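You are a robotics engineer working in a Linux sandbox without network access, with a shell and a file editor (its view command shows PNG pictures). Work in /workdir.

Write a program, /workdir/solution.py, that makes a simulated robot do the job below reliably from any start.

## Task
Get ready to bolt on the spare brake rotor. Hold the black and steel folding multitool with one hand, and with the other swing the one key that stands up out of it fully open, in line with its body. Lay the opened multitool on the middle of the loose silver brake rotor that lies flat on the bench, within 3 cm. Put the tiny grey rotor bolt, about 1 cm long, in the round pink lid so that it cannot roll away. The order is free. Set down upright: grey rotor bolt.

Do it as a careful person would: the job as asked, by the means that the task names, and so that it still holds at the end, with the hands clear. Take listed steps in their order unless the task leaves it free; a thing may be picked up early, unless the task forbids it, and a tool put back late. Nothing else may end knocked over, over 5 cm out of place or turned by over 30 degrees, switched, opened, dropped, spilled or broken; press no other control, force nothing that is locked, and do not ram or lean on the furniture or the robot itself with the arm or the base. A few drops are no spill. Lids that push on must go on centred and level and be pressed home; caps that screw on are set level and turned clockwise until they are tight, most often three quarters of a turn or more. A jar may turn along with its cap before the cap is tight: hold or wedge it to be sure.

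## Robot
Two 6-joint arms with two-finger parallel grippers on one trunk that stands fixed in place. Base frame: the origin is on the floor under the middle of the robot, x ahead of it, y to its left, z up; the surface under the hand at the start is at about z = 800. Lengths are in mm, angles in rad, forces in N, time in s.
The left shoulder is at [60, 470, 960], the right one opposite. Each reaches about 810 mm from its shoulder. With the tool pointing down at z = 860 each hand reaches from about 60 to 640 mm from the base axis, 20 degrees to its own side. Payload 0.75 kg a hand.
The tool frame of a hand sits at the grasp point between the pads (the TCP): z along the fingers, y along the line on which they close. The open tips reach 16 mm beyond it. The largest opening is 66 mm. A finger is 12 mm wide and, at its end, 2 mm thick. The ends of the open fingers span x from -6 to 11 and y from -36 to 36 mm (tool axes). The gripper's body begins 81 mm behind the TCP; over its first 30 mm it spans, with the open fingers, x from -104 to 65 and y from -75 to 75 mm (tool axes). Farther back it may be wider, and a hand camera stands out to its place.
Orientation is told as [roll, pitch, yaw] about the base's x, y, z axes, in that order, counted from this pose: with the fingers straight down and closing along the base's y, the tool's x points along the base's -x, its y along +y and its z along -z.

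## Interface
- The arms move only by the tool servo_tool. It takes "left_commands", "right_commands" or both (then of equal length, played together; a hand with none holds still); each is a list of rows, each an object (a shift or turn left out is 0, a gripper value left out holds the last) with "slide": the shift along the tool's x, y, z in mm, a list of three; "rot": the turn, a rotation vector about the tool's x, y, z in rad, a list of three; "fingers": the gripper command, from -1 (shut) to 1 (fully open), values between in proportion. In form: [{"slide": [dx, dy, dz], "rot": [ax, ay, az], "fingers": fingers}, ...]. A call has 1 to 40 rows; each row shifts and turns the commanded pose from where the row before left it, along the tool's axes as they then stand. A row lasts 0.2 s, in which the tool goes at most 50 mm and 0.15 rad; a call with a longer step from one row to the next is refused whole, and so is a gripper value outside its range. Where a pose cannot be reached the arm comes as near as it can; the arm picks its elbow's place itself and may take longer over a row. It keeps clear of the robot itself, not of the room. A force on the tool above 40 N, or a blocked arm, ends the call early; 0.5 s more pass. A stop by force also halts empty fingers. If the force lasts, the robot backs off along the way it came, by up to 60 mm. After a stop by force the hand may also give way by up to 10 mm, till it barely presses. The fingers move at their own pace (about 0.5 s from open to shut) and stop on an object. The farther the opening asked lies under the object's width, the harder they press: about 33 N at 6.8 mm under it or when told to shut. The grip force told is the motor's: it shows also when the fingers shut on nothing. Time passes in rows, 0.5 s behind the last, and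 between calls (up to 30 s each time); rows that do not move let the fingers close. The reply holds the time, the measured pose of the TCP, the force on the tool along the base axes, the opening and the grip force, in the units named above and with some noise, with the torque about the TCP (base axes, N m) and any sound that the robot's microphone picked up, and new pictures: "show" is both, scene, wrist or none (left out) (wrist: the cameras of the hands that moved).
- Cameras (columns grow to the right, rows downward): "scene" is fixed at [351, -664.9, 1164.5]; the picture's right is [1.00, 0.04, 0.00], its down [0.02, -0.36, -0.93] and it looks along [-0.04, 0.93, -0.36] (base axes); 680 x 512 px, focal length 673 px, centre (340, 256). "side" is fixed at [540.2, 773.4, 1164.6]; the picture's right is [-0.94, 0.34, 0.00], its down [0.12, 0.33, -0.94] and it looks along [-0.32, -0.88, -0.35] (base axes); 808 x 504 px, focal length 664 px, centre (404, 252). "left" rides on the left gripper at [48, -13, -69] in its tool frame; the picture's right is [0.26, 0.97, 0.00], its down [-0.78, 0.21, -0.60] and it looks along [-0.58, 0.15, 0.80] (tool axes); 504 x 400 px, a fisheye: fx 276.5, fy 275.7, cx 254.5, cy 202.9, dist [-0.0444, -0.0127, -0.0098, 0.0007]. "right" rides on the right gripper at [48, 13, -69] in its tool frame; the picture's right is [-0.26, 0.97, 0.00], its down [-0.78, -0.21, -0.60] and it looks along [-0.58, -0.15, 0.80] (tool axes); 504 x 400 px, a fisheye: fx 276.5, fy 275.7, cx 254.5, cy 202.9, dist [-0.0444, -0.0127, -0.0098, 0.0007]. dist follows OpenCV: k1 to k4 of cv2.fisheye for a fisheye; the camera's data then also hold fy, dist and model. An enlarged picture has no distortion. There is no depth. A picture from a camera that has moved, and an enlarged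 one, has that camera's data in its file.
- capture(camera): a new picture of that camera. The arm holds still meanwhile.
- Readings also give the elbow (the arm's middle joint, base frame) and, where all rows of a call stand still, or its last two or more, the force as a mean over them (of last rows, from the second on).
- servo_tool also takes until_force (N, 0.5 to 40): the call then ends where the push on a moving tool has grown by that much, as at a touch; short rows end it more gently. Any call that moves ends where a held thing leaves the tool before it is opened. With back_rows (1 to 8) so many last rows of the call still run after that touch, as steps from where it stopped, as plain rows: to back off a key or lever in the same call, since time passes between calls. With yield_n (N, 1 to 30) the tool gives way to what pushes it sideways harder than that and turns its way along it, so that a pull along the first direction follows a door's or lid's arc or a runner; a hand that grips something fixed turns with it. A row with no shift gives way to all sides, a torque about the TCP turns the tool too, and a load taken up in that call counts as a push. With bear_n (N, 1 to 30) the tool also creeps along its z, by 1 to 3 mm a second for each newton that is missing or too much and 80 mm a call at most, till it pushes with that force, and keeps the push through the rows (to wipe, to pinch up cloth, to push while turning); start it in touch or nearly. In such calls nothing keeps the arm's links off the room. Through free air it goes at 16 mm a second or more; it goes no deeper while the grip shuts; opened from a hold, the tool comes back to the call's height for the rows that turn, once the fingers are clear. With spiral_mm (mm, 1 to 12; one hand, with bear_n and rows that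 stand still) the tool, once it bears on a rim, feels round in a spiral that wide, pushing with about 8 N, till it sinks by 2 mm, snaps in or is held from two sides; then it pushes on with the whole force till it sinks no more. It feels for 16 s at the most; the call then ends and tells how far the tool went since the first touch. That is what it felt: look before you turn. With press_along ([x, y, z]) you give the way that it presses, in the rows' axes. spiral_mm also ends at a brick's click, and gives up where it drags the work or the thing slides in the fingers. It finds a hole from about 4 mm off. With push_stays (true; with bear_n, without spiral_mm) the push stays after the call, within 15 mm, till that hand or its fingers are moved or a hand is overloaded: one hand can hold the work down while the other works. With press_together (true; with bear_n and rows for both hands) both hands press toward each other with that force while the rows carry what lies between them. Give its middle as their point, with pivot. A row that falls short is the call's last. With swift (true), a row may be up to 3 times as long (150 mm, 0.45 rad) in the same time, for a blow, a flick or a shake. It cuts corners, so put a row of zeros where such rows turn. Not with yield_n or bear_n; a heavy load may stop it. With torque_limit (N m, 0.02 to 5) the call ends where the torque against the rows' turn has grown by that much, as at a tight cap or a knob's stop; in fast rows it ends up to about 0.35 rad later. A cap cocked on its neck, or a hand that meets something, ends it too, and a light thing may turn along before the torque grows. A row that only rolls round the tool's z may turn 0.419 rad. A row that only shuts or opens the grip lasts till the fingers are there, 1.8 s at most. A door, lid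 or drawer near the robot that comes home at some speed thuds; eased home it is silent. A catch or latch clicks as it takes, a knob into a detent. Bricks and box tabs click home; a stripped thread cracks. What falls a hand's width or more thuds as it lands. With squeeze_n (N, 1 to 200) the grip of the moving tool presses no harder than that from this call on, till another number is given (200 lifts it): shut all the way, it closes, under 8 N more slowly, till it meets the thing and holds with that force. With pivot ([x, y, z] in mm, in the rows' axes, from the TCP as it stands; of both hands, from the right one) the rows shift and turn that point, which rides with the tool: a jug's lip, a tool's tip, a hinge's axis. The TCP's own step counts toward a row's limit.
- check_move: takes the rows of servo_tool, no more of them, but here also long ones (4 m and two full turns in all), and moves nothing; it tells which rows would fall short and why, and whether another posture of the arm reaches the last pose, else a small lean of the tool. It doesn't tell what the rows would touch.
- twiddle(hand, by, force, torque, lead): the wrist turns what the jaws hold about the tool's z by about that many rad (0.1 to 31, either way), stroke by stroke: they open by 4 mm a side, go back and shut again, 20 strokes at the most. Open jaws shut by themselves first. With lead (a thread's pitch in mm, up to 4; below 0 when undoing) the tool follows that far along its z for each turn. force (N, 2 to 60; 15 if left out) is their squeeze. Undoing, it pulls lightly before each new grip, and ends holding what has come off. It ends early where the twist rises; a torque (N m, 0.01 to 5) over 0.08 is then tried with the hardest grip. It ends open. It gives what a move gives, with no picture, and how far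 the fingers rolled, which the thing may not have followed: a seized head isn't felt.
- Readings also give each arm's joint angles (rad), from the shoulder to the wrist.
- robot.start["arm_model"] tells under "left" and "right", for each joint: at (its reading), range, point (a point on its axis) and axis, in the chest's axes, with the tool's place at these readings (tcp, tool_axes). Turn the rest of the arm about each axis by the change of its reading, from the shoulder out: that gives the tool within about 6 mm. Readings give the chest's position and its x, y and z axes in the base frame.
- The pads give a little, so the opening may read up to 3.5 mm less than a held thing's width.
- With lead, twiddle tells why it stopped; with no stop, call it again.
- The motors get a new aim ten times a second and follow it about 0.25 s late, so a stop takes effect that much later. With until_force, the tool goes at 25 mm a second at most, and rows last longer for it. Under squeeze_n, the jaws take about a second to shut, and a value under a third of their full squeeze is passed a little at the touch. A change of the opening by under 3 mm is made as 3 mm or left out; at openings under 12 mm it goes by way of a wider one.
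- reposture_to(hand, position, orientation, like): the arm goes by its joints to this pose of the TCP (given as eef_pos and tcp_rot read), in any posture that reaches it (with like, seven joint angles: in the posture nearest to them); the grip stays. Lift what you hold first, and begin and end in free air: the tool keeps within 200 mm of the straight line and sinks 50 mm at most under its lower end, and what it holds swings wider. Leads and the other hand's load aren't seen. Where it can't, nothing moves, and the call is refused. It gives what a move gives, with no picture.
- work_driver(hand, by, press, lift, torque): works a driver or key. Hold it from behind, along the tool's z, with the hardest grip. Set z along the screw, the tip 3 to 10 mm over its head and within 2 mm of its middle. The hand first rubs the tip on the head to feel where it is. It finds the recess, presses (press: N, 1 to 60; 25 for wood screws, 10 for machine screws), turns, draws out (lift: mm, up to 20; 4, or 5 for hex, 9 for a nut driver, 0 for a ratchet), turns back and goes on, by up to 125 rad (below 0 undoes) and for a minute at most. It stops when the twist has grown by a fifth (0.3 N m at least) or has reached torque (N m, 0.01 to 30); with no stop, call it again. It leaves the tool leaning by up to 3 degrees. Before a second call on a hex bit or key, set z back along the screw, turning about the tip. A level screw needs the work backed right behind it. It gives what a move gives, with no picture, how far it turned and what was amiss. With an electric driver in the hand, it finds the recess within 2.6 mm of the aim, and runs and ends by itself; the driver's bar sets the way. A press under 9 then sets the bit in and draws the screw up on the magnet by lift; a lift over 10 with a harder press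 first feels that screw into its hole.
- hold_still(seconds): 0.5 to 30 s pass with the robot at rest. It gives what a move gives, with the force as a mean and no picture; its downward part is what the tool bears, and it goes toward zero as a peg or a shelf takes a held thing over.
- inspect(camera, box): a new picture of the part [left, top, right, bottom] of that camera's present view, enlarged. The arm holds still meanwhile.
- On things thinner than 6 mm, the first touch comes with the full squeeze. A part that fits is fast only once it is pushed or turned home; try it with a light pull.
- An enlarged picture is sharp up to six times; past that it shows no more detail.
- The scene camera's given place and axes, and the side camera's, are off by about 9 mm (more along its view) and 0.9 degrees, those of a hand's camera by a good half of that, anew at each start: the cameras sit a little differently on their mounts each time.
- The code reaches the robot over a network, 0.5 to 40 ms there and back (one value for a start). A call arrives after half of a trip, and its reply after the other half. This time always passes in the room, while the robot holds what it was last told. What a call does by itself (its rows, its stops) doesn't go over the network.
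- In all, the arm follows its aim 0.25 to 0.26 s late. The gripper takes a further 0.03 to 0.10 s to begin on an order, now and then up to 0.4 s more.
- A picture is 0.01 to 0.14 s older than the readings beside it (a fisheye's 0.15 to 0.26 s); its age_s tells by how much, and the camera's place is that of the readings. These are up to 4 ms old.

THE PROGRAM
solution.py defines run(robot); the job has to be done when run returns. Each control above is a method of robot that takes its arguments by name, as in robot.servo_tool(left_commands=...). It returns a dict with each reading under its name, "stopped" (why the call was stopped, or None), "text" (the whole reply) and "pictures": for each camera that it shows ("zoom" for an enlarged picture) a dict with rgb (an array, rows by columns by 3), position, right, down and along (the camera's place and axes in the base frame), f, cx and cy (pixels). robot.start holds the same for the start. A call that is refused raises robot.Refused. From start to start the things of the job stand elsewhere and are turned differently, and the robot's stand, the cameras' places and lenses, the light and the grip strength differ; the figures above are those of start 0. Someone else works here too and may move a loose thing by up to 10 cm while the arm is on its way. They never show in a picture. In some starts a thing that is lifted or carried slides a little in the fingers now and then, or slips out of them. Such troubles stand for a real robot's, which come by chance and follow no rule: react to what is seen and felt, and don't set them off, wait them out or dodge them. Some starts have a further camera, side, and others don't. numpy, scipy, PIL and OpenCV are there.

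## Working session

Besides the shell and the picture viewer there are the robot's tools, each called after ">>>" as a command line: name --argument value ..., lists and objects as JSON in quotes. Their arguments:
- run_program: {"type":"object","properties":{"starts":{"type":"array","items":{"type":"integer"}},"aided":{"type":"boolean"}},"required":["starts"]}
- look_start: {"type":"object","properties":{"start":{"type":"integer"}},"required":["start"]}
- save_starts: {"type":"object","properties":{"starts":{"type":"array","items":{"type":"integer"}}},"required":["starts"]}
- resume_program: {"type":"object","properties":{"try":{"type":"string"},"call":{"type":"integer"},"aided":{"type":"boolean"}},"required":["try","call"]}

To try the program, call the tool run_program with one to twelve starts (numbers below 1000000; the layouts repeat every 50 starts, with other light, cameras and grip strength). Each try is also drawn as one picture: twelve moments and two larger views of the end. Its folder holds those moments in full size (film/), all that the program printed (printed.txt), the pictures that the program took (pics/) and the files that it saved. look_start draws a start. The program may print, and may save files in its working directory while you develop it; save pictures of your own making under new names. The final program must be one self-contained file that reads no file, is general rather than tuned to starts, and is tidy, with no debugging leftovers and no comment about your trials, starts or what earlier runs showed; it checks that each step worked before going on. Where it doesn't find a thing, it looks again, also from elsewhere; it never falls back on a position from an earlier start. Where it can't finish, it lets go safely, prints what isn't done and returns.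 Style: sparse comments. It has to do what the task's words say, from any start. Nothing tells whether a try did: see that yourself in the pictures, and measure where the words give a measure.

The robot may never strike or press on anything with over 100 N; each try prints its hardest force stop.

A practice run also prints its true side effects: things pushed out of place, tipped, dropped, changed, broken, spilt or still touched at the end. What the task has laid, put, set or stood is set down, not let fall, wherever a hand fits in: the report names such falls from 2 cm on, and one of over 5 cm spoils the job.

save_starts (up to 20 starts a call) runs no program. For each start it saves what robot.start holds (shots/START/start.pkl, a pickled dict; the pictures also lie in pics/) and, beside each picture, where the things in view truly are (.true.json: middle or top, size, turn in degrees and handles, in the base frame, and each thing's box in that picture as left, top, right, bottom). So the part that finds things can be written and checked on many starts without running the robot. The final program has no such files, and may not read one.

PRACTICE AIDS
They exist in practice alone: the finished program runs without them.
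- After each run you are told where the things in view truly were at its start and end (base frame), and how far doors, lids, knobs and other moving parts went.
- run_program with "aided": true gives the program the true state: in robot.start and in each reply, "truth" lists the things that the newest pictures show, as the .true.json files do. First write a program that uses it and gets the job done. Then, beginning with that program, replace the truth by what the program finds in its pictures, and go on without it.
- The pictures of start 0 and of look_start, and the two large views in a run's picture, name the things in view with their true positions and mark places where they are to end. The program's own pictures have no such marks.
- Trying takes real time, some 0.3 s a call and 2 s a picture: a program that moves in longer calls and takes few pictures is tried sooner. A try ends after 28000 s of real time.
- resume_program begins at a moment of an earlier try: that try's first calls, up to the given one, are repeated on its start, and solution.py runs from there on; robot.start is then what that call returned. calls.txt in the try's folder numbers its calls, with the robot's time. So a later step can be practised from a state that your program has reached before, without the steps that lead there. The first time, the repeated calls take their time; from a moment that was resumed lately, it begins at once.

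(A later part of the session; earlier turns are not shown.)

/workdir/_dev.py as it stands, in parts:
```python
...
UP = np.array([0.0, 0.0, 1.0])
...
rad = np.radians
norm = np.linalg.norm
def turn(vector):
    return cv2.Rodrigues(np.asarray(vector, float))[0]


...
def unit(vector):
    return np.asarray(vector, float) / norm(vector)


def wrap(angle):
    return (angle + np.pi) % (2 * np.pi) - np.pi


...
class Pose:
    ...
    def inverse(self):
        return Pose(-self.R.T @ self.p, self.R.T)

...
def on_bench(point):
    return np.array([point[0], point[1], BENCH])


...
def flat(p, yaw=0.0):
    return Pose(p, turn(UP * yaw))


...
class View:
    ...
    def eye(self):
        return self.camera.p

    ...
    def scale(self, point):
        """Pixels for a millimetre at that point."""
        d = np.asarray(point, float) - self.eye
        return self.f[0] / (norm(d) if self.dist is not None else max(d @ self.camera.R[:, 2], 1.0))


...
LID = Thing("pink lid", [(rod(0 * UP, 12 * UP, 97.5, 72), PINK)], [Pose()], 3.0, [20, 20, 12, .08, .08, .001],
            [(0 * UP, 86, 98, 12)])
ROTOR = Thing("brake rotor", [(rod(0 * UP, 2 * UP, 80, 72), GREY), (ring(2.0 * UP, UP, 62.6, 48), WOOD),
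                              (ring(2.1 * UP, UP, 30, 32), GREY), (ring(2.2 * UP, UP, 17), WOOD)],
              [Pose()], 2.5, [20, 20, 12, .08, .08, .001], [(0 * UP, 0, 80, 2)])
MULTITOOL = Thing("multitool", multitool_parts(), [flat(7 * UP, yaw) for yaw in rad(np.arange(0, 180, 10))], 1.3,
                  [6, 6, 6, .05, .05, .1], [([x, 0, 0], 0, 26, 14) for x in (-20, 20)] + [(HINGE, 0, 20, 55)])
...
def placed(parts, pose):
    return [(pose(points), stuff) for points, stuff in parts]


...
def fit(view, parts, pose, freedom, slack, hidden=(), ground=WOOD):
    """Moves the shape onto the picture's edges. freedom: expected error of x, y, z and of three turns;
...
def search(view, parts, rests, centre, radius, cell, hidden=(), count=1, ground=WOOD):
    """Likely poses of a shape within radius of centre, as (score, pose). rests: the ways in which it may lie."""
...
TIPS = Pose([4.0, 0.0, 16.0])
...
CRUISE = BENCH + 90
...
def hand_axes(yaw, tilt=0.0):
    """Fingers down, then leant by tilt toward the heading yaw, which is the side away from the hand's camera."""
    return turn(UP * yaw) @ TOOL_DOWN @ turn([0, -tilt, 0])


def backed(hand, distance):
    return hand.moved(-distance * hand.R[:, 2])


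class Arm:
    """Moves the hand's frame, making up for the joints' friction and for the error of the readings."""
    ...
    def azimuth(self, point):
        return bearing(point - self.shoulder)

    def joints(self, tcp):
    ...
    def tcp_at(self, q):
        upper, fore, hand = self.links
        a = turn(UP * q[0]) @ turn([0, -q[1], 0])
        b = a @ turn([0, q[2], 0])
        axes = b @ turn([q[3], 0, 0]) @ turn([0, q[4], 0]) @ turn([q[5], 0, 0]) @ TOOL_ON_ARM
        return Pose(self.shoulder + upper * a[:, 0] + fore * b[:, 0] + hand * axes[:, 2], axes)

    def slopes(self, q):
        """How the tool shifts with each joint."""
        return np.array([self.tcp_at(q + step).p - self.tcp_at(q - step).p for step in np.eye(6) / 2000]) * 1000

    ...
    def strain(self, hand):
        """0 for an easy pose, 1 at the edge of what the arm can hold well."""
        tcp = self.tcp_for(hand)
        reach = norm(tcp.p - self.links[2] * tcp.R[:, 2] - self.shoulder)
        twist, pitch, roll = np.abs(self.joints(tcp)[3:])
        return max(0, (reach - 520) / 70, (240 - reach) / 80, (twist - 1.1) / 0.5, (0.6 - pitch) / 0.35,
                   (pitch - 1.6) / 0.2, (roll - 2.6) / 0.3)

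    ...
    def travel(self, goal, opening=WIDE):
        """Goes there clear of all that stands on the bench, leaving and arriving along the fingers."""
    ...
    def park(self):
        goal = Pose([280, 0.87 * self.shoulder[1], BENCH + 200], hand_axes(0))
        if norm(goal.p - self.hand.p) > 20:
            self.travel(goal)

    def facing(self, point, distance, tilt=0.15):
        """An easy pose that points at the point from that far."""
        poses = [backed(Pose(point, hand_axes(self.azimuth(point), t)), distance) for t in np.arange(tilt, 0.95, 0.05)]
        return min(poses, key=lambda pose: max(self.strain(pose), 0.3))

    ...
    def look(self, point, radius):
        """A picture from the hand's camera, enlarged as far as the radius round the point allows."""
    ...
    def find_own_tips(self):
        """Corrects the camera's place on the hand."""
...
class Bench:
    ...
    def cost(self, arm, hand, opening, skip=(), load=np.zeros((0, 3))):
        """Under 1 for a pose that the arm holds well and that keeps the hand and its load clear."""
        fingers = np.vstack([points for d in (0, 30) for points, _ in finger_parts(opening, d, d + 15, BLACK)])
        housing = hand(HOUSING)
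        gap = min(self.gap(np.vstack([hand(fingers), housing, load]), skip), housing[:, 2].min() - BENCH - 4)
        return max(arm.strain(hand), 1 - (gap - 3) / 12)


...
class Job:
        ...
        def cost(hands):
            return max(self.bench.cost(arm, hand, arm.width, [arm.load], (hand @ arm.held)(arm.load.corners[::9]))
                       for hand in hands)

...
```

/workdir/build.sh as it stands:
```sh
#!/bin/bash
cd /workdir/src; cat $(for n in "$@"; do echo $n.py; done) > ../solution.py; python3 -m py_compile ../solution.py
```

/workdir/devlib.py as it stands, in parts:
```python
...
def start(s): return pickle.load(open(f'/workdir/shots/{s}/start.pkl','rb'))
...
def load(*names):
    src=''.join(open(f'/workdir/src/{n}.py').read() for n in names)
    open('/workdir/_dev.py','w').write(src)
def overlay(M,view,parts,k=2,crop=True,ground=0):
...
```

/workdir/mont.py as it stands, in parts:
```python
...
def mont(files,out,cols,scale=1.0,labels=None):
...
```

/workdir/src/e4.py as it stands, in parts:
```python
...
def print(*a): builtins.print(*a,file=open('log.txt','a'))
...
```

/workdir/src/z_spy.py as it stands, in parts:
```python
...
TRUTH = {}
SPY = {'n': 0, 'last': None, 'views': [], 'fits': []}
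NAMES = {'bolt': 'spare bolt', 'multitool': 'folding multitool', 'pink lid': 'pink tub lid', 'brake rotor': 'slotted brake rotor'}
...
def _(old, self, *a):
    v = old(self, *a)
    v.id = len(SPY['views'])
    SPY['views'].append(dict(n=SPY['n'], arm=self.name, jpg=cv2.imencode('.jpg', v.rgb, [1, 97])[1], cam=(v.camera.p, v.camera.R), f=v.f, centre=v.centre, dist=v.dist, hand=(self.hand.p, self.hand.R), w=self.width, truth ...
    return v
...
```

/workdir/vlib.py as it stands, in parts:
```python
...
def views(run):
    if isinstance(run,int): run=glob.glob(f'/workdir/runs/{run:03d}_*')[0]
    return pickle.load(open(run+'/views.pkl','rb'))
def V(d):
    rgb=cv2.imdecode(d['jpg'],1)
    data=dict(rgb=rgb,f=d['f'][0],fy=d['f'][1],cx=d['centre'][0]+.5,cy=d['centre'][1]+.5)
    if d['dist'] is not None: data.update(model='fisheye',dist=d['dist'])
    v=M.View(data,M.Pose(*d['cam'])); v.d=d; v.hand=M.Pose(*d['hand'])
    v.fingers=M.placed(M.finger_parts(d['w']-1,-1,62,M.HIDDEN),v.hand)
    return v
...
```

View /workdir/v/a.png

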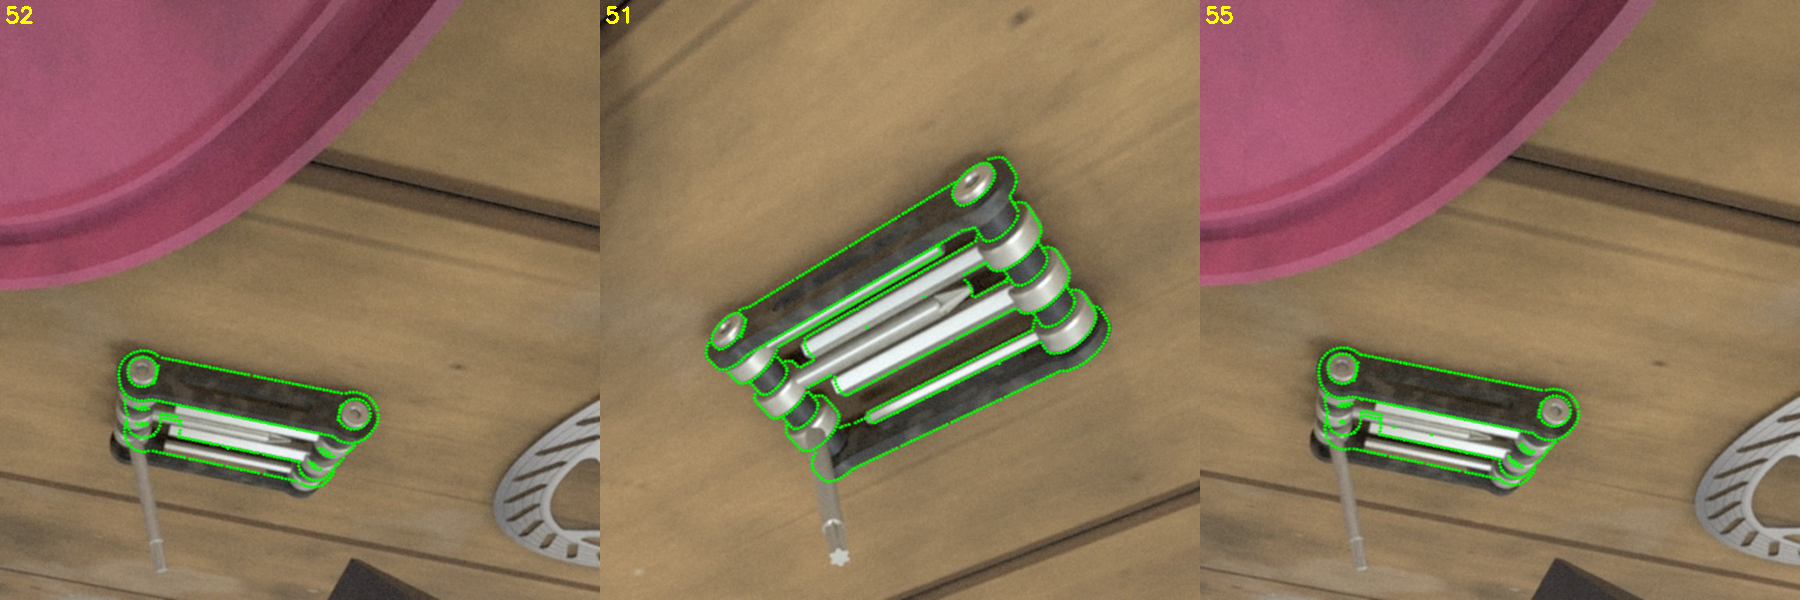

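```bash
cd /workdir && cat > t2.py <<'E'
from vlib import *
import time
from _dev import *
vs=views(17); d=vs[52]; v=V(d)
n,c,r=d['searches'][0]
print(c, d['fits'][0][1][0], v.eye)
T=MULTITOOL
rng=np.random.default_rng(0)
res=[]
t=time.time()
for k in range(30):
    p0=flat(np.array([470,24,807.])+rng.normal(size=3)*[4,2,2],rad(-90+rng.normal()*4))
    p,s=fit(v,T.parts,p0,T.freedom,12,v.fingers); res.append((s,p))
print((time.time()-t)/30)
res.sort(key=lambda x:-x[0])
for s,p in res[::3]: print(round(s,2),p.p,np.degrees(p.yaw).round(1),np.degrees(p.tilt).round(1))
for rests in (T.rests,[flat(7*UP,y) for y in rad(np.arange(180,360,10))],[flat(7*UP,y) for y in rad(np.arange(0,360,5))]):
  for dz in (0,5,10):
    f=search(v,T.parts,rests,c+dz*UP,r,1.3,v.fingers,1)[0]; print(dz,f[0],f[1].p,np.degrees(f[1].yaw))
cv2.imwrite('v/a.png',overlay(M,v,placed(T.parts,res[0][1]),3))
E
python3 t2.py
```

```text
[459.15  23.   800.  ] [478.65  28.2  807.  ] [311.19 -13.92 917.38]
0.035674397150675455
0.78 [463.68  23.88 818.62] -86.9 1.9
0.77 [463.67  23.88 818.63] -86.9 1.9
0.47 [464.43  24.02 815.07] -86.9 6.5
0.45 [465.44  23.99 814.43] -87.2 6.3
0.39 [478.16  23.21 806.35] -89.6 5.0
0.33 [457.89  23.93 816.95] -84.8 2.0
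0.29 [467.49  23.51 810.63] -85.8 3.3
0.23 [476.56  23.97 805.54] -95.6 2.4
0.2 [467.05  23.63 809.76] -85.7 0.8
0.16 [470.89  22.83 803.39] -88.5 3.3
0 0.45769995 [478.65  28.2  807.  ] 110.0
5 0.6780562 [474.75  26.9  812.  ] 100.0
10 0.7480729 [465.65  24.3  817.  ] 90.0
0 0.44667 [478.65  28.2  807.  ] -69.99999999999999
5 0.70181215 [474.75  25.6  812.  ] -80.00000000000003
10 0.76943 [466.95  24.3  817.  ] -80.00000000000003
0 0.4712195 [478.65  28.2  807.  ] 105.00000000000001
5 0.72944677 [474.75  26.9  812.  ] -85.00000000000001
10 0.8041405 [466.95  24.3  817.  ] -85.00000000000001
```

View /workdir/v/a.png

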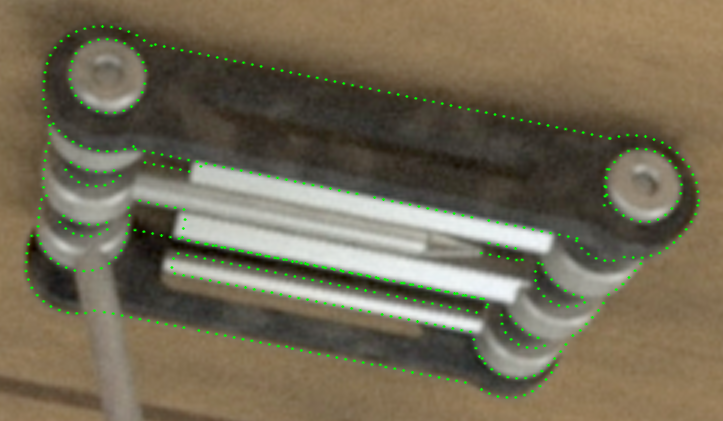

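```bash
cd /workdir && sed -i "s/hand=(self.hand.p, self.hand.R), w=self.width/hand=(self.hand.p, self.hand.R), tcp=(self.tcp.p, self.tcp.R), q=SPY['last'][self.name + '_joint angles'], w=self.width/" src/z_spy.py && cat > src/e10.py <<'E'


def run(robot):
    job = Job(robot); b = job.bench
    rng = np.random.default_rng(1)
    for arm, things in ((job.right, (LID, MULTITOOL, ROTOR)), (job.left, (ROTOR, MULTITOOL, LID))):
        (job.right if arm is job.left else job.left).park()
        arm.travel(arm.facing(b.known[things[0]].p, 190, 0.5))
        arm.find_own_tips()
        for thing in things:
            n = 0
            for _ in range(100):
                t = TRUTH[NAMES[thing.name]]
                p = on_bench(t['centre'])
                hand = backed(Pose(p, hand_axes(arm.azimuth(p) + rng.uniform(-1.4, 1.4), rng.uniform(-0.4, 0.8))), rng.uniform(110, 200))
                if arm.strain(hand) > 0.8 or hand.p[2] < CRUISE or b.cost(arm, hand, 66) > 0.9: continue
                arm.travel(hand)
                arm.look(p, thing.radius + 35)
                SPY['views'][-1]['thing'] = thing.name
                n += 1
                if n == 8: break
E
./build.sh a_geom b_view c_arm d_job e10 z_spy
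```

```text
(no output)
```

>>> run_program --starts '[13,49,8]' --aided true

```text
start 13: the program ran to its end; ended at 171 s after 92 calls; force stops 0; side effects: none; picture: runs/018_start13/film.png
truly, at the start (base frame, mm): folding multitool middle [455.0, 17.0, 807.0], turned -90.0 degrees; star key middle [463.0, -9.0, 821.0], turned to 70.0 degrees (shut 0.0, open 180.0); slotted brake rotor middle [426.0, 185.0, 801.0], turned -38.0 degrees; spare bolt middle [464.0, -95.0, 805.0], turned -66.0 degrees; pink lid top [316.0, -74.0, 802.0], turned -88.0 degrees; pink tub lid middle [316.0, -74.0, 806.0], turned -88.0 degrees; four millimetre key middle [447.0, 32.0, 807.0], turned to -0.0 degrees (shut 0.0, open 180.0); five millimetre key middle [458.0, 30.0, 807.0], turned to -0.0 degrees (shut 0.0, open 180.0); thinnest hex key middle [469.0, 39.0, 807.0], turned to -0.0 degrees (shut 0.0, open 180.0); three millimetre key middle [441.0, -2.0, 807.0], turned to -0.0 degrees (shut 0.0, open 180.0); cross-head key middle [452.0, -1.0, 807.0], turned to -0.0 degrees (shut 0.0, open 180.0)
truly, at the end (base frame, mm): folding multitool middle [455.0, 17.0, 807.0], turned -90.0 degrees; star key middle [463.0, -9.0, 821.0], turned to 70.0 degrees (shut 0.0, open 180.0); slotted brake rotor middle [426.0, 185.0, 801.0], turned -38.0 degrees; spare bolt middle [464.0, -95.0, 805.0], turned -66.0 degrees; pink lid top [316.0, -74.0, 802.0], turned -88.0 degrees; four millimetre key middle [447.0, 32.0, 807.0], turned to -0.0 degrees (shut 0.0, open 180.0); three millimetre key middle [441.0, -2.0, 807.0], turned to -0.0 degrees (shut 0.0, open 180.0); five millimetre key middle [458.0, 30.0, 807.0], turned to -0.0 degrees (shut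 0.0, open 180.0); cross-head key middle [452.0, -1.0, 807.0], turned to -0.0 degrees (shut 0.0, open 180.0); pink tub lid middle [316.0, -74.0, 806.0], turned -88.0 degrees; thinnest hex key middle [469.0, 39.0, 807.0], turned to -0.0 degrees (shut 0.0, open 180.0); pink rag middle [624.0, -424.0, 816.0], its own corners [[625.0, -274.0, 803.0], [603.0, -524.0, 803.0], [605.0, -567.0, 806.0], [737.0, -359.0, 808.0]], 38% lying open
truly, parts that move: star key turns from 0 (shut) to 180 (open) degrees: 70 at the start, 70 to 70 on the way, 70 at the end; four millimetre key turns from 0 (shut) to 180 (open) degrees: -0 at the start, -0 to -0 on the way, -0 at the end; five millimetre key turns from 0 (shut) to 180 (open) degrees: -0 at the start, -0 to -0 on the way, -0 at the end; thinnest hex key turns from 0 (shut) to 180 (open) degrees: -0 at the start, -0 to -0 on the way, -0 at the end; three millimetre key turns from 0 (shut) to 180 (open) degrees: -0 at the start, -0 to -0 on the way, -0 at the end; cross-head key turns from 0 (shut) to 180 (open) degrees: -0 at the start, -0 to -0 on the way, -0 at the end; pliers handle turns from 0 (shut) to 32 (open) degrees: 0 at the start, 0 to 0 on the way, 0 at the end

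start 49: the program ran to its end; ended at 180 s after 101 calls; force stops 0; side effects: none; picture: runs/018_start49/film.png
truly, at the start (base frame, mm): folding multitool middle [438.0, 24.0, 807.0], turned -90.0 degrees; star key middle [446.0, -2.0, 821.0], turned to 70.0 degrees (shut 0.0, open 180.0); slotted brake rotor middle [397.0, 172.0, 801.0], turned -161.0 degrees; spare bolt middle [498.0, -157.0, 805.0], turned -140.0 degrees; pink lid top [321.0, -135.0, 802.0], turned -94.0 degrees; pink tub lid middle [321.0, -135.0, 806.0], turned -94.0 degrees; four millimetre key middle [430.0, 39.0, 807.0], turned to -0.0 degrees (shut 0.0, open 180.0); three millimetre key middle [425.0, 5.0, 807.0], turned to -0.0 degrees (shut 0.0, open 180.0); five millimetre key middle [441.0, 37.0, 807.0], turned to -0.0 degrees (shut 0.0, open 180.0); cross-head key middle [435.0, 6.0, 807.0], turned to -0.0 degrees (shut 0.0, open 180.0); thinnest hex key middle [452.0, 46.0, 807.0], turned to -0.0 degrees (shut 0.0, open 180.0); pink rag middle [624.0, -424.0, 816.0], its own corners [[625.0, -274.0, 803.0], [603.0, -524.0, 803.0], [605.0, -567.0, 806.0], [737.0, -359.0, 808.0]], 38% lying open
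truly, at the end (base frame, mm): folding multitool middle [438.0, 24.0, 807.0], turned -90.0 degrees; star key middle [446.0, -2.0, 821.0], turned to 70.0 degrees (shut 0.0, open 180.0); slotted brake rotor middle [397.0, 172.0, 801.0], turned -161.0 degrees; spare bolt middle [498.0, -157.0, 805.0], turned -140.0 degrees; pink lid top [321.0, -135.0, 802.0], turned -94.0 degrees; pink tub lid middle [321.0, -135.0, 806.0], turned -94.0 degrees; three millimetre key middle [425.0, 5.0, 807.0], turned to -0.0 degrees (shut 0.0, open 180.0); cross-head key middle [435.0, 6.0, 807.0], turned to -0.0 degrees (shut 0.0, open 180.0); four millimetre key middle [430.0, 39.0, 807.0], turned to -0.0 degrees (shut 0.0, open 180.0); five millimetre key middle [441.0, 37.0, 807.0], turned to -0.0 degrees (shut 0.0, open 180.0); thinnest hex key middle [452.0, 46.0, 807.0], turned to -0.0 degrees (shut 0.0, open 180.0); pink rag middle [624.0, -424.0, 816.0], its own corners [[625.0, -274.0, 803.0], [603.0, -524.0, 803.0], [605.0, -567.0, 806.0], [737.0, -359.0, 808.0]], 38% lying open
truly, parts that move: star key turns from 0 (shut) to 180 (open) degrees: 70 at the start, 70 to 70 on the way, 70 at the end; four millimetre key turns from 0 (shut) to 180 (open) degrees: -0 at the start, -0 to -0 on the way, -0 at the end; three millimetre key turns from 0 (shut) to 180 (open) degrees: -0 at the start, -0 to -0 on the way, -0 at the end; five millimetre key turns from 0 (shut) to 180 (open) degrees: -0 at the start, -0 to -0 on the way, -0 at the end; cross-head key turns from 0 (shut) to 180 (open) degrees: -0 at the start, -0 to -0 on the way, -0 at the end; thinnest hex key turns from 0 (shut) to 180 (open) degrees: -0 at the start, -0 to -0 on the way, -0 at the end; pliers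 handle turns from 0 (shut) to 32 (open) degrees: 0 at the start, 0 to 0 on the way, 0 at the end

start 8: the program ran to its end; ended at 165 s after 96 calls; force stops 0; side effects: none; picture: runs/018_start8/film.png
truly, at the start (base frame, mm): folding multitool middle [591.0, 73.0, 807.0], turned -90.0 degrees; star key middle [599.0, 47.0, 821.0], turned to 70.0 degrees (shut 0.0, open 180.0); slotted brake rotor middle [461.0, 159.0, 801.0], turned 76.0 degrees; spare bolt middle [509.0, -214.0, 805.0], turned -99.0 degrees; pink lid top [360.0, -153.0, 802.0], turned -170.0 degrees; green star driver middle [430.0, 829.0, 806.0], turned -90.0 degrees; pink tub lid middle [360.0, -153.0, 806.0], turned -170.0 degrees; tyre lever middle [549.0, 903.0, 803.0], turned -86.0 degrees; tyre lever middle [586.0, 902.0, 803.0], turned -94.0 degrees; three millimetre key middle [578.0, 54.0, 807.0], turned to -0.0 degrees (shut 0.0, open 180.0); right rim feeler middle [530.0, 1094.0, 922.0], slid to 0.0 (shut 0.0, open 12.0); cross-head key middle [588.0, 55.0, 807.0], turned to -0.0 degrees (shut 0.0, open 180.0)
truly, at the end (base frame, mm): folding multitool middle [591.0, 73.0, 807.0], turned -90.0 degrees; star key middle [599.0, 47.0, 821.0], turned to 70.0 degrees (shut 0.0, open 180.0); slotted brake rotor middle [461.0, 159.0, 801.0], turned 76.0 degrees; spare bolt middle [509.0, -214.0, 805.0], turned -99.0 degrees; pink lid top [360.0, -153.0, 802.0], turned -170.0 degrees; pink tub lid middle [360.0, -153.0, 806.0], turned -170.0 degrees; three millimetre key middle [578.0, 54.0, 807.0], turned to -0.0 degrees (shut 0.0, open 180.0); cross-head key middle [588.0, 55.0, 807.0], turned to -0.0 degrees (shut 0.0, open 180.0); four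 millimetre key middle [583.0, 88.0, 807.0], turned to -0.0 degrees (shut 0.0, open 180.0); five millimetre key middle [594.0, 85.0, 807.0], turned to -0.0 degrees (shut 0.0, open 180.0); thinnest hex key middle [605.0, 94.0, 807.0], turned to -0.0 degrees (shut 0.0, open 180.0); pink rag middle [674.0, -424.0, 816.0], its own corners [[675.0, -274.0, 803.0], [653.0, -524.0, 803.0], [655.0, -567.0, 806.0], [787.0, -359.0, 808.0]], 38% lying open
truly, parts that move: star key turns from 0 (shut) to 180 (open) degrees: 70 at the start, 70 to 70 on the way, 70 at the end; three millimetre key turns from 0 (shut) to 180 (open) degrees: -0 at the start, -0 to -0 on the way, -0 at the end; right rim feeler slides from 0 (shut) to 12 (open) mm: 0 at the start, 0 to 0 on the way, 0 at the end; cross-head key turns from 0 (shut) to 180 (open) degrees: -0 at the start, -0 to -0 on the way, -0 at the end; four millimetre key turns from 0 (shut) to 180 (open) degrees: -0 at the start, -0 to -0 on the way, -0 at the end; five millimetre key turns from 0 (shut) to 180 (open) degrees: -0 at the start, -0 to -0 on the way, -0 at the end; thinnest hex key turns from 0 (shut) to 180 (open) degrees: -0 at the start, -0 to -0 on the way, -0 at the end; wheel cassette turns from 0 (shut) to 360 (open) degrees: 0 at the start, 0 to 0 on the way, 0 at the end
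```

```bash
cd /workdir && cat > t3.py <<'E'
from vlib import *
from _dev import *
NAMES = {'bolt': 'spare bolt', 'multitool': 'folding multitool', 'pink lid': 'pink tub lid', 'brake rotor': 'slotted brake rotor'}
TH={t.name:t for t in (LID,ROTOR,MULTITOOL)}
out=[]
for s in (13,49,8):
    for i,d in enumerate(views(f'/workdir/runs/018_start{s}')):
        if 'thing' not in d: continue
        T=TH[d['thing']]; v=V(d); t=d['truth'][NAMES[T.name]]; c=on_bench(t['centre'])
        rests=T.rests if T is not MULTITOOL else [flat(7*UP,y) for y in rad(np.arange(-105,-70,5))]
        best=(None,0)
        for dz in (-16,-8,0,8,16):
            f=search(v,T.parts,rests,c+dz*UP,35,T.cell,v.fingers,1)
            if not f: continue
            r=fit(v,T.parts,f[0][1],T.freedom,v.scale(c)*(T.cell+.05*T.radius+.5),v.fingers)
            if r[1]>best[1]: best=r
        if best[0] is None: continue
        for _ in range(2): best=fit(v,T.parts,best[0],np.array(T.freedom)*2,4,v.fingers)
        p,sh=best
        print(s,i,d['arm'],T.name,round(sh,2),p.p-c,np.degrees(p.R[:2,2]),round(np.degrees(p.yaw)), v.dist is not None)
        rel=v.camera.inverse()@p; mount=v.hand.inverse()@v.camera
        out.append(dict(s=s,i=i,arm=d['arm'],thing=T.name,share=sh,rel=(rel.p,rel.R),mount=(mount.p,mount.R),tcp=d['tcp'],q=d['q'],c=c))
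pickle.dump(out,open('cal.pkl','wb'))
E
python3 t3.py | awk 'NR<=48'
```

```text
13 1 right pink lid 0.93 [-4.17 -4.16  0.57] [1.98 0.39] 0 True
13 2 right pink lid 1.0 [-3.33 -0.82  0.38] [2.9  1.95] 0 True
13 3 right pink lid 0.9 [-4.91 -8.23 -1.91] [1.38 1.7 ] 0 True
13 4 right pink lid 0.94 [ 3.29 -9.81 -3.96] [0.51 0.8 ] 0 True
13 5 right pink lid 0.99 [-5.71 -6.34  2.36] [ 0.44 -5.16] 0 True
13 6 right pink lid 1.0 [-5.51 -6.32 -2.43] [ 0.37 -0.66] 0 True
13 7 right pink lid 0.9 [-3.17 -0.11  9.69] [0.12 1.13] 0 True
13 8 right pink lid 0.91 [-4.78 -1.41  1.11] [ 0.97 -2.59] 0 True
13 9 right multitool 0.67 [-1.03 -7.41  2.8 ] [1.69 1.33] -89 False
13 10 right multitool 0.72 [-2.65  2.32 12.44] [ 0.96 -1.95] -88 False
13 11 right multitool 0.69 [-0.36  1.67  9.87] [-0.51 -1.39] -89 False
13 12 right multitool 0.74 [-2.18  1.59 13.74] [ 0.07 -1.77] -88 False
13 13 right multitool 0.68 [-0.32 -6.82  3.76] [1.24 0.85] -89 False
13 14 right multitool 0.73 [-3.83 -0.94  9.41] [ 1.89 -0.91] -88 False
13 15 right multitool 0.78 [-0.27 -3.19  3.84] [ 0.83 -1.1 ] -88 False
13 16 right multitool 0.76 [-0.24  0.82  5.41] [ 0.27 -1.02] -89 False
13 17 right brake rotor 0.8 [ 3.97 -4.07 -1.82] [0.44 0.74] 0 True
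13 18 right brake rotor 0.88 [-0.59 -1.11  3.08] [ 0.37 -0.35] 0 True
13 19 right brake rotor 0.71 [ 3.09 -8.6  -3.89] [1.21 1.49] 0 False
13 21 left brake rotor 0.75 [ 1.04 16.81  1.07] [ 1.88 -4.  ] 0 True
13 22 left brake rotor 0.83 [ 0.02 15.91 -1.67] [ 1.11 -3.27] 0 True
13 23 left brake rotor 0.81 [ 2.34 15.3   1.16] [ 0.46 -3.11] 0 True
13 24 left brake rotor 0.87 [ -4.66   7.52 -11.72] [ 0.94 -3.28] 0 True
13 25 left brake rotor 0.87 [ 8.03  9.73 -5.46] [-0.59 -3.75] 0 True
13 26 left brake rotor 0.83 [ 0.28 12.74 -1.84] [ 1.2  -3.15] 0 True
13 27 left brake rotor 0.82 [ 0.65 11.41 -4.38] [ 1.07 -3.43] 0 True
13 28 left brake rotor 0.82 [ 3.56 14.82 -0.65] [ 0.65 -3.39] 0 True
13 29 left multitool 0.67 [ 8.2  10.84 14.17] [ 0.56 -3.12] -91 False
13 30 left multitool 0.74 [-10.32   4.7   -0.52] [ 2.43 -2.46] -93 False
13 31 left multitool 0.79 [-5.09 11.07 -0.69] [ 1.83 -3.52] -92 False
13 32 left multitool 0.7 [-13.87  -3.02  -0.31] [ 3.97 -1.73] -94 False
13 33 left multitool 0.8 [14.63  9.12 13.43] [-1.98 -2.81] -90 False
13 34 left multitool 0.71 [ 8.69 15.17  5.97] [-1.21 -3.43] -90 False
13 35 left multitool 0.79 [-1.92 13.74 -3.59] [ 2.85 -3.4 ] -92 False
13 36 left multitool 0.7 [11.11 14.09 16.34] [-0.26 -3.11] -89 False
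13 37 left pink lid 0.86 [11.05 10.6   8.14] [-0.94 -2.14] 0 True
13 38 left pink lid 0.99 [10.25 14.16  1.79] [-1.61 -2.82] 0 True
13 39 left pink lid 0.99 [  1.5   15.92 -11.85] [-0.55 -2.26] 0 True
13 40 left pink lid 0.92 [ 9.78 13.21  4.48] [-1.92 -2.3 ] 0 True
13 41 left pink lid 0.99 [ 7.76 16.56 -7.85] [-0.9  -2.59] 0 True
13 42 left pink lid 1.0 [  2.35  14.93 -10.25] [-0.41 -2.85] 0 True
13 43 left pink lid 0.99 [ 7.9  12.55 -4.11] [-0.95 -3.01] 0 True
13 44 left pink lid 0.99 [-12.91   5.63 -12.27] [-0.26 -2.54] 0 True
49 1 right pink lid 0.99 [-2.09 -2.52 -0.82] [2.78 5.48] 0 True
49 2 right pink lid 0.99 [-2.88 -3.49 -1.23] [3.21 2.24] 0 True
49 3 right pink lid 0.96 [ 1.91 -8.25 -2.61] [1.6  1.33] 0 True
49 4 right pink lid 0.9 [ 0.3  -9.51 -3.71] [0.62 1.18] 0 True
49 5 right pink lid 0.97 [-5.29 -2.14  1.62] [-6.99 -1.52] 0 True
```

```bash
cd /workdir && cat > t4.py <<'E'
from vlib import *
from _dev import *
from scipy.optimize import least_squares
D=pickle.load(open('cal.pkl','rb'))
class R0: 
    def __init__(s,k): s.start=start(k)
def model(arm,d,x,use):
    q=arm.joints(Pose(*d['tcp']))
    dq=x[:6].copy()
    if use>=2:
        dq+=arm.slopes(q)[:,2]/400*x[12:18]
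    m=Pose(*d['mount'])@Pose(x[9:12],turn(x[6:9]))
    return arm.tcp_at(q+dq)@TIPS@m@Pose(*d['rel'])
for s in (13,49,8):
  for a in ('right','left'):
    arm=Arm(R0(s),a); E=[d for d in D if d['s']==s and d['arm']==a and d['share']>0.6]
    for use in (1,2):
      def res(x):
        r=[]
        for d in E:
            p=model(arm,d,x,use); c=d['c']+(7*UP if d['thing']=='multitool' else 0)
            w=0.3 if d['thing']=='pink lid' else 1
            r+= [*(p.p-c)*w,*np.degrees(p.R[:2,2])*3*w, np.degrees(wrap(p.yaw+np.pi/2))*3 if d['thing']=='multitool' else 0]
        return np.append(r,x/np.array([.04]*6+[.015]*3+[1.5]*3+[.03]*6))
      r0=res(np.zeros(18))[:-18].reshape(-1,6)
      o=least_squares(res,np.zeros(18),loss='soft_l1',x_scale=[.01]*9+[1]*3+[.01]*6)
      r=o.fun[:-18].reshape(-1,6); k=np.array([d['thing']!='pink lid' for d in E])
      print(s,a,use,len(E),'before',r0[k].std(0)/[1,1,1,3,3,3],'after',r[k].std(0)/[1,1,1,3,3,3],'lid',r[~k].std(0)/[1,1,1,3,3,3]/.3)
      print('     dq',np.degrees(o.x[:6]),'cam',np.degrees(o.x[6:9]),o.x[9:12],'sag',np.degrees(o.x[12:]))
E
python3 t4.py
```

```text
13 right 1 19 before [2.18 3.77 3.78 0.69 1.2  0.74] after [0.65 0.62 0.94 0.48 0.43 0.22] lid [1.4  1.58 1.77 0.69 2.09 0.  ]
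     dq [ 0.7  -0.06  0.24 -1.49 -1.03  2.43] cam [ 0.18 -0.32 -0.28] [ 1.33  0.93 -1.2 ] sag [0. 0. 0. 0. 0. 0.]
13 right 2 19 before [2.18 3.77 3.78 0.69 1.2  0.74] after [0.66 0.62 0.76 0.49 0.44 0.21] lid [1.32 1.58 1.66 0.71 2.09 0.  ]
     dq [ 0.7   0.48  0.59 -1.49 -1.11  2.44] cam [ 0.15 -0.31 -0.28] [ 1.37  0.77 -0.75] sag [-0.   -0.29  0.27 -0.28 -0.42  0.  ]
13 left 1 24 before [7.43 4.88 6.03 1.46 0.51 1.28] after [1.05 0.93 1.7  1.1  0.32 0.28] lid [1.24 1.83 2.11 0.38 0.44 0.  ]
     dq [ 0.18  1.02  1.45 -2.18 -2.9  -0.65] cam [-0.38  0.05  0.05] [-0.54 -1.53 -2.23] sag [0. 0. 0. 0. 0. 0.]
13 left 2 24 before [7.43 4.88 6.03 1.46 0.51 1.28] after [0.72 0.81 0.84 1.08 0.37 0.29] lid [1.45 1.31 1.28 0.53 0.46 0.  ]
     dq [ 0.18  1.99  3.6  -2.17 -3.03 -0.65] cam [-0.43  0.05  0.13] [-0.85 -1.47 -1.17] sag [-0.   -0.54  2.29 -1.23 -1.17  0.  ]
49 right 1 23 before [1.99 2.74 2.56 1.05 0.62 0.39] after [0.51 1.2  0.66 1.07 0.43 0.14] lid [1.9  1.19 1.26 3.17 1.8  0.  ]
     dq [ 0.81 -0.43 -0.57 -1.07 -0.49  1.61] cam [-0.45 -0.53 -0.74] [ 1.68 -1.55 -2.02] sag [0. 0. 0. 0. 0. 0.]
49 right 2 23 before [1.99 2.74 2.56 1.05 0.62 0.39] after [0.48 0.85 0.81 1.09 0.41 0.12] lid [1.43 1.29 1.26 3.18 1.77 0.  ]
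     dq [ 0.79 -0.09  0.22 -1.09 -0.43  1.63] cam [-0.58 -0.48 -0.71] [ 1.92 -1.14 -2.24] sag [-0.   -0.3   0.98 -0.75 -0.33  0.  ]
49 left 1 24 before [3.88 5.04 3.68 1.12 0.67 1.63] after [0.69 1.02 0.81 0.99 0.42 0.17] lid [0.58 1.49 0.78 0.47 0.62 0.  ]
     dq [ 0.99 -0.27 -0.28 -1.49  1.43 -1.73] cam [0.1  0.58 0.35] [-0.76  0.47  0.64] sag [0. 0. 0. 0. 0. 0.]
49 left 2 24 before [3.88 5.04 3.68 1.12 0.67 1.63] after [0.7  0.92 0.8  0.99 0.42 0.15] lid [0.61 1.46 0.76 0.42 0.62 0.  ]
     dq [ 0.99 -0.32 -0.97 -1.48  1.39 -1.73] cam [0.14 0.55 0.34] [-0.76  0.37  0.37] sag [ 0.    0.01 -0.81  0.69 -0.15  0.  ]
8 right 1 19 before [5.55 4.88 2.28 0.29 0.76 0.75] after [0.68 1.01 0.56 0.3  0.32 0.1 ] lid [1.88 1.12 0.58 3.9  1.13 0.  ]
     dq [ 0.54  0.75  1.42 -0.7  -2.76  1.39] cam [ 0.03 -0.43 -0.36] [ 0.85  0.28 -2.18] sag [0. 0. 0. 0. 0. 0.]
8 right 2 19 before [5.55 4.88 2.28 0.29 0.76 0.75] after [0.68 0.99 0.53 0.35 0.31 0.11] lid [1.79 1.04 0.55 3.9  1.13 0.  ]
     dq [ 0.54  1.74  1.73 -0.69 -2.83  1.37] cam [ 0.02 -0.4  -0.37] [ 0.98  0.12 -1.16] sag [ 0.   -0.46 -0.04 -0.5   0.22  0.  ]
8 left 1 24 before [4.96 3.27 5.56 0.69 0.7  1.84] after [0.61 0.55 0.92 0.72 0.38 0.1 ] lid [1.15 1.09 1.13 0.47 0.56 0.  ]
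     dq [-0.63 -0.67 -1.22  2.38  1.77  2.26] cam [ 0.13 -0.23  0.46] [-1.01  0.14  1.56] sag [0. 0. 0. 0. 0. 0.]
8 left 2 24 before [4.96 3.27 5.56 0.69 0.7  1.84] after [0.48 0.57 0.76 0.69 0.38 0.1 ] lid [1.01 1.3  1.22 0.44 0.52 0.  ]
     dq [-0.65 -1.35 -1.68  2.35  1.77  2.32] cam [ 0.08 -0.18  0.42] [-0.7   0.07  1.51] sag [ 0.    0.46 -0.43  0.21 -0.71  0.  ]
```

```bash
cd /workdir && cat > t5.py <<'E'
from vlib import *
from _dev import *
D=pickle.load(open('cal.pkl','rb'))
ims=[];lab=[]
for s,i in ((13,5),(13,8),(49,1),(49,5),(13,39),(13,7)):
    d=views(f'/workdir/runs/018_start{s}')[i]; v=V(d)
    e=[e for e in D if e['s']==s and e['i']==i][0]
    ims.append(overlay(M,v,placed(LID.parts,v.camera@Pose(*e['rel']))+v.fingers,1.25,False)); lab.append(f'{s}/{i}')
mont(ims,'v/a.png',3,1,lab)
E
python3 t5.py
```

```text
(no output)
```

View /workdir/v/a.png

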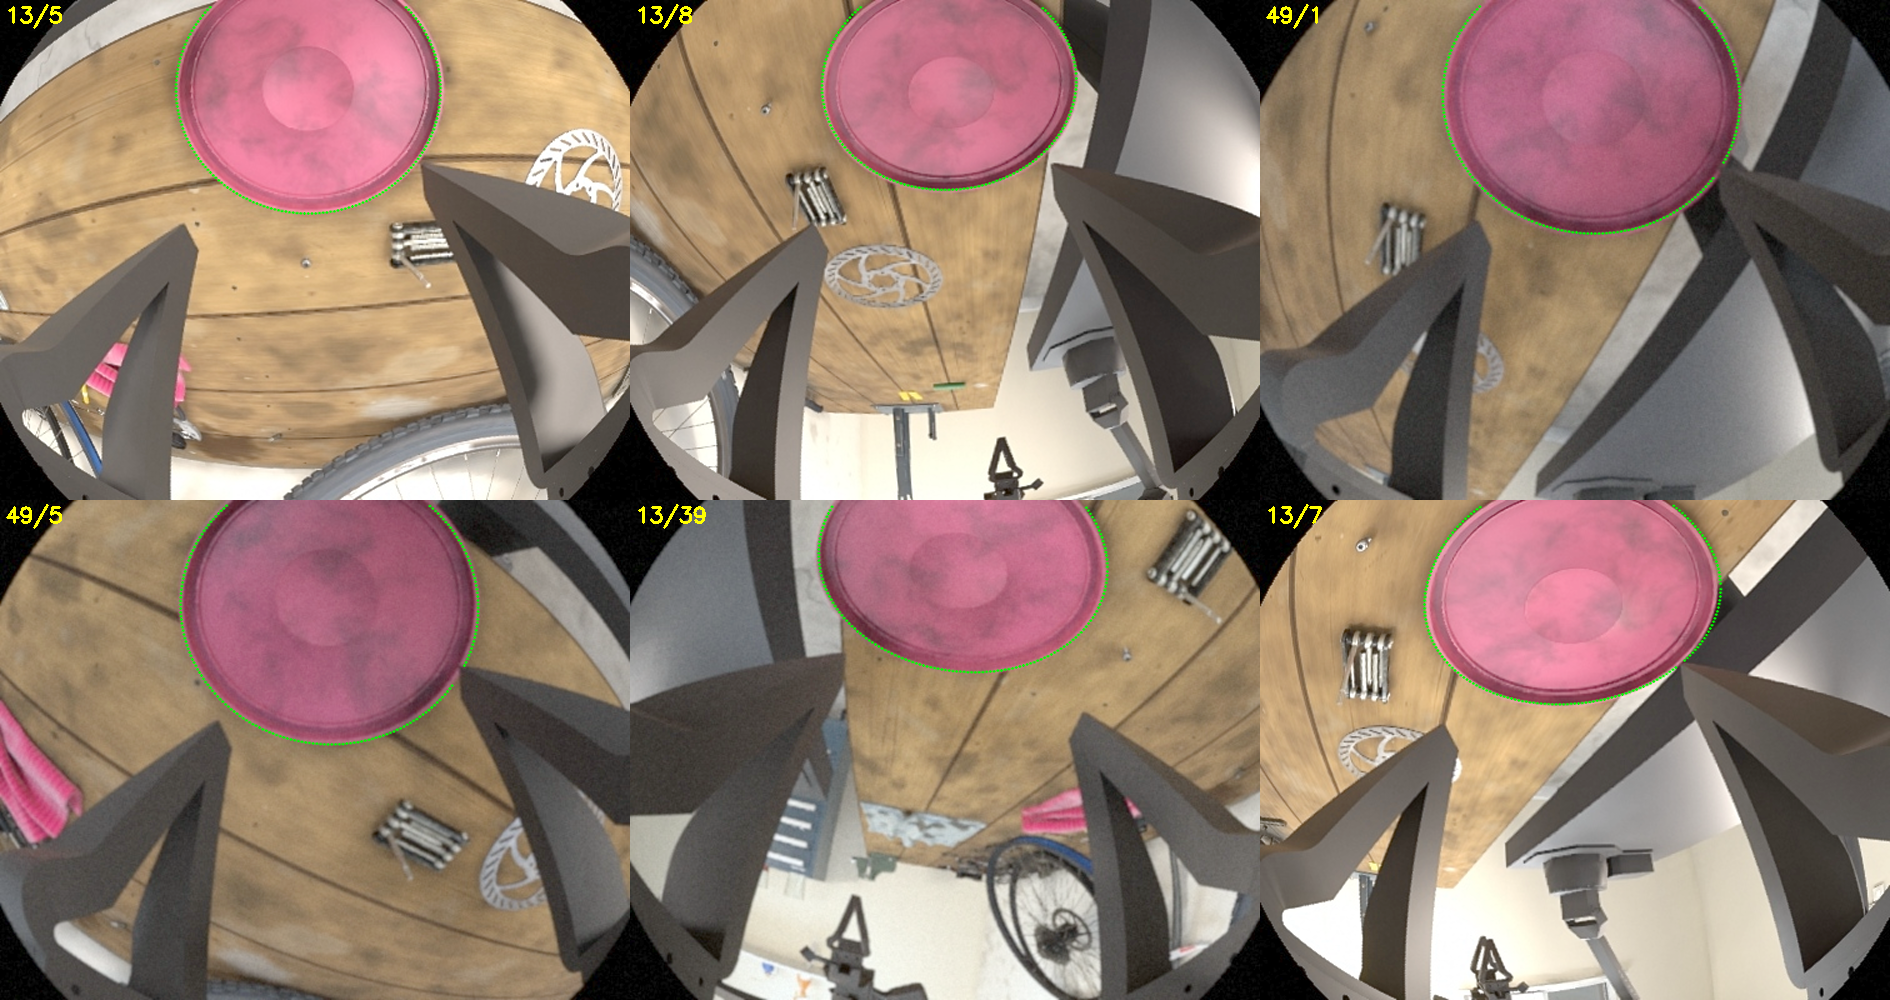

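```bash
cd /workdir && cat > t6.py <<'E'
from vlib import *
from _dev import *
D=pickle.load(open('cal.pkl','rb'))
class R0: 
    def __init__(s,k): s.start=start(k)
def model(arm,d,x):
    q=arm.joints(Pose(*d['tcp']))
    return arm.tcp_at(q+x[:6])@TIPS@Pose(x[9:12],turn(x[6:9]))@Pose(*d['mount'])@Pose(*d['rel'])
def runf(s,a,land,ncal,campos):
    arm=Arm(R0(s),a); E=[d for d in D if d['s']==s and d['arm']==a and d['share']>0.6]
    x=np.zeros(14); P=np.diag(np.array([*rad([1,1,1.3,2,2,2,.5,.5,.5]),*[campos]*3,100,100])**2); last=None; errs=[]
    for k,d in enumerate(E):
        h=807 if d['thing']=='multitool' else 800
        def miss(x):
            p=model(arm,d,x); return np.append(p.p-[*x[12:],h],p.R[:2,2])
        if d['thing']!=last or not land:
            x[12:]=model(arm,d,x).p[:2]; P[12:]=0; P[:,12:]=0; P[12:,12:]=np.eye(2)*1e4
        last=d['thing']
        m=miss(x)
        if k>=ncal and d['thing']!='pink lid': errs.append([*(model(arm,d,x).p-d['c'])[:2],m[2],*np.degrees(m[3:])])
        H=np.array([(miss(x+1e-4*e)-m)/1e-4 for e in np.eye(14)]).T
        t=rad({'pink lid':2.,'brake rotor':.6,'multitool':1.}[d['thing']])
        K=P@H.T@np.linalg.inv(H@P@H.T+np.diag([1.2,1.2,1.2,t,t])**2)
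        if k<ncal or UPD: x=x-K@m; P=P-K@H@P
    return np.array(errs)
for UPD in (0,1):
  for ncal in (1,3,5):
    for land in (0,1):
      for cp in (0.01,1.2):
        e=np.vstack([runf(s,a,land,ncal,cp) for s in (13,49,8) for a in ('right','left')])
        print('upd',UPD,'ncal',ncal,'land',land,'cp',cp,'rms',np.sqrt((e**2).mean(0)),'max',np.abs(e).max(0))
E
python3 t6.py
```

```text
upd 0 ncal 1 land 0 cp 0.01 rms [7.77 8.1  4.25 1.1  1.31] max [16.58 14.99 13.35  3.82  3.37]
upd 0 ncal 1 land 0 cp 1.2 rms [7.79 8.12 4.27 1.1  1.32] max [16.58 15.02 13.44  3.81  3.38]
upd 0 ncal 1 land 1 cp 0.01 rms [7.77 8.1  4.25 1.1  1.31] max [16.58 14.99 13.35  3.82  3.37]
upd 0 ncal 1 land 1 cp 1.2 rms [7.79 8.12 4.27 1.1  1.32] max [16.58 15.02 13.44  3.81  3.38]
upd 0 ncal 3 land 0 cp 0.01 rms [9.01 6.31 3.55 1.15 0.94] max [17.87 12.39 10.41  2.84  2.17]
upd 0 ncal 3 land 0 cp 1.2 rms [9.02 6.32 3.6  1.15 0.94] max [17.8  12.34 10.57  2.84  2.18]
upd 0 ncal 3 land 1 cp 0.01 rms [7.4  6.3  3.08 0.98 0.86] max [12.27 13.05  8.52  2.79  2.03]
upd 0 ncal 3 land 1 cp 1.2 rms [7.31 6.15 3.15 0.99 0.87] max [12.42 12.59  9.1   2.84  2.07]
upd 0 ncal 5 land 0 cp 0.01 rms [6.46 5.59 2.22 1.14 0.67] max [10.02 11.39  5.04  3.62  1.83]
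upd 0 ncal 5 land 0 cp 1.2 rms [6.41 5.6  2.3  1.15 0.68] max [ 9.98 11.39  5.3   3.62  1.86]
upd 0 ncal 5 land 1 cp 0.01 rms [6.26 5.74 2.08 1.08 0.66] max [10.11 11.91  5.29  3.52  1.79]
upd 0 ncal 5 land 1 cp 1.2 rms [5.92 5.6  1.89 1.09 0.64] max [ 9.55 11.43  4.48  3.54  1.72]
upd 1 ncal 1 land 0 cp 0.01 rms [7.19 5.91 0.98 0.98 0.49] max [11.76 11.82  3.05  3.75  1.49]
upd 1 ncal 1 land 0 cp 1.2 rms [7.15 5.95 1.01 0.98 0.49] max [11.76 11.88  3.51  3.75  1.49]
upd 1 ncal 1 land 1 cp 0.01 rms [7.41 5.76 0.88 0.98 0.52] max [13.75 12.02  2.29  3.83  1.68]
upd 1 ncal 1 land 1 cp 1.2 rms [6.79 5.68 0.81 0.98 0.51] max [11.76 11.45  2.32  3.79  1.54]
upd 1 ncal 3 land 0 cp 0.01 rms [7.14 5.85 1.02 1.01 0.48] max [11.62 11.82  3.05  3.75  1.49]
upd 1 ncal 3 land 0 cp 1.2 rms [7.1  5.89 1.04 1.01 0.49] max [11.66 11.88  3.51  3.75  1.49]
upd 1 ncal 3 land 1 cp 0.01 rms [7.35 5.68 0.91 1.   0.52] max [13.75 12.02  2.29  3.83  1.68]
upd 1 ncal 3 land 1 cp 1.2 rms [6.68 5.59 0.84 1.   0.51] max [10.66 11.45  2.32  3.79  1.54]
upd 1 ncal 5 land 0 cp 0.01 rms [7.2  5.72 1.03 1.03 0.49] max [11.62 11.82  3.05  3.75  1.49]
upd 1 ncal 5 land 0 cp 1.2 rms [7.16 5.77 1.06 1.03 0.49] max [11.66 11.88  3.51  3.75  1.49]
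upd 1 ncal 5 land 1 cp 0.01 rms [7.43 5.53 0.93 1.03 0.53] max [13.75 12.02  2.29  3.83  1.68]
upd 1 ncal 5 land 1 cp 1.2 rms [6.72 5.45 0.85 1.03 0.52] max [10.66 11.45  2.32  3.79  1.54]
```

```bash
cd /workdir && cat >> t4.py <<'E'
      if use==2:
        for d,rr in zip(E,r):
            p=Pose(*d['rel']); ob=np.degrees(np.arccos(abs(unit(p.p)@p.R[:,2]))); w=.3 if d['thing']=='pink lid' else 1
            ALL.append((d['thing'],ob,norm(p.p),rr[2]/w,norm(rr[3:5])/3/w,d['share']))
for t in ('pink lid','brake rotor','multitool'):
    A=np.array(sorted(a[1:] for a in ALL if a[0]==t))
    for c in np.array_split(A,5): print(t,'ob',c[:,0].mean().round(),'z mean/rms',c[:,2].mean().round(1),np.sqrt((c[:,2]**2).mean()).round(1),'tilt',np.sqrt((c[:,3]**2).mean()).round(1),c[:,3].max().round(1),'share',c[:,4].min().round(2))
E
sed -i 's/^D=pickle/ALL=[];D=pickle/' t4.py; python3 t4.py | tail -15
```

```text
pink lid ob 11.0 z mean/rms 0.5 1.3 tilt 5.4 11.4 share 0.93
pink lid ob 26.0 z mean/rms -0.5 1.4 tilt 1.4 2.4 share 0.91
pink lid ob 36.0 z mean/rms 0.1 1.3 tilt 0.7 1.4 share 0.92
pink lid ob 41.0 z mean/rms 0.5 1.7 tilt 1.2 2.8 share 0.9
pink lid ob 50.0 z mean/rms -0.6 1.1 tilt 0.8 1.4 share 0.86
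brake rotor ob 10.0 z mean/rms 0.2 1.1 tilt 0.7 1.3 share 0.75
brake rotor ob 22.0 z mean/rms 0.3 0.4 tilt 0.5 1.1 share 0.76
brake rotor ob 41.0 z mean/rms 0.1 0.6 tilt 0.4 0.8 share 0.75
brake rotor ob 49.0 z mean/rms 0.1 0.6 tilt 0.4 0.6 share 0.71
brake rotor ob 54.0 z mean/rms 0.0 0.4 tilt 0.4 0.8 share 0.71
multitool ob 32.0 z mean/rms -0.2 0.7 tilt 1.7 3.9 share 0.68
multitool ob 40.0 z mean/rms 0.2 0.7 tilt 0.9 1.8 share 0.68
multitool ob 46.0 z mean/rms -0.5 0.9 tilt 1.4 3.0 share 0.63
multitool ob 49.0 z mean/rms -0.1 0.9 tilt 1.4 2.7 share 0.64
multitool ob 54.0 z mean/rms 0.1 1.0 tilt 1.4 3.2 share 0.7
```

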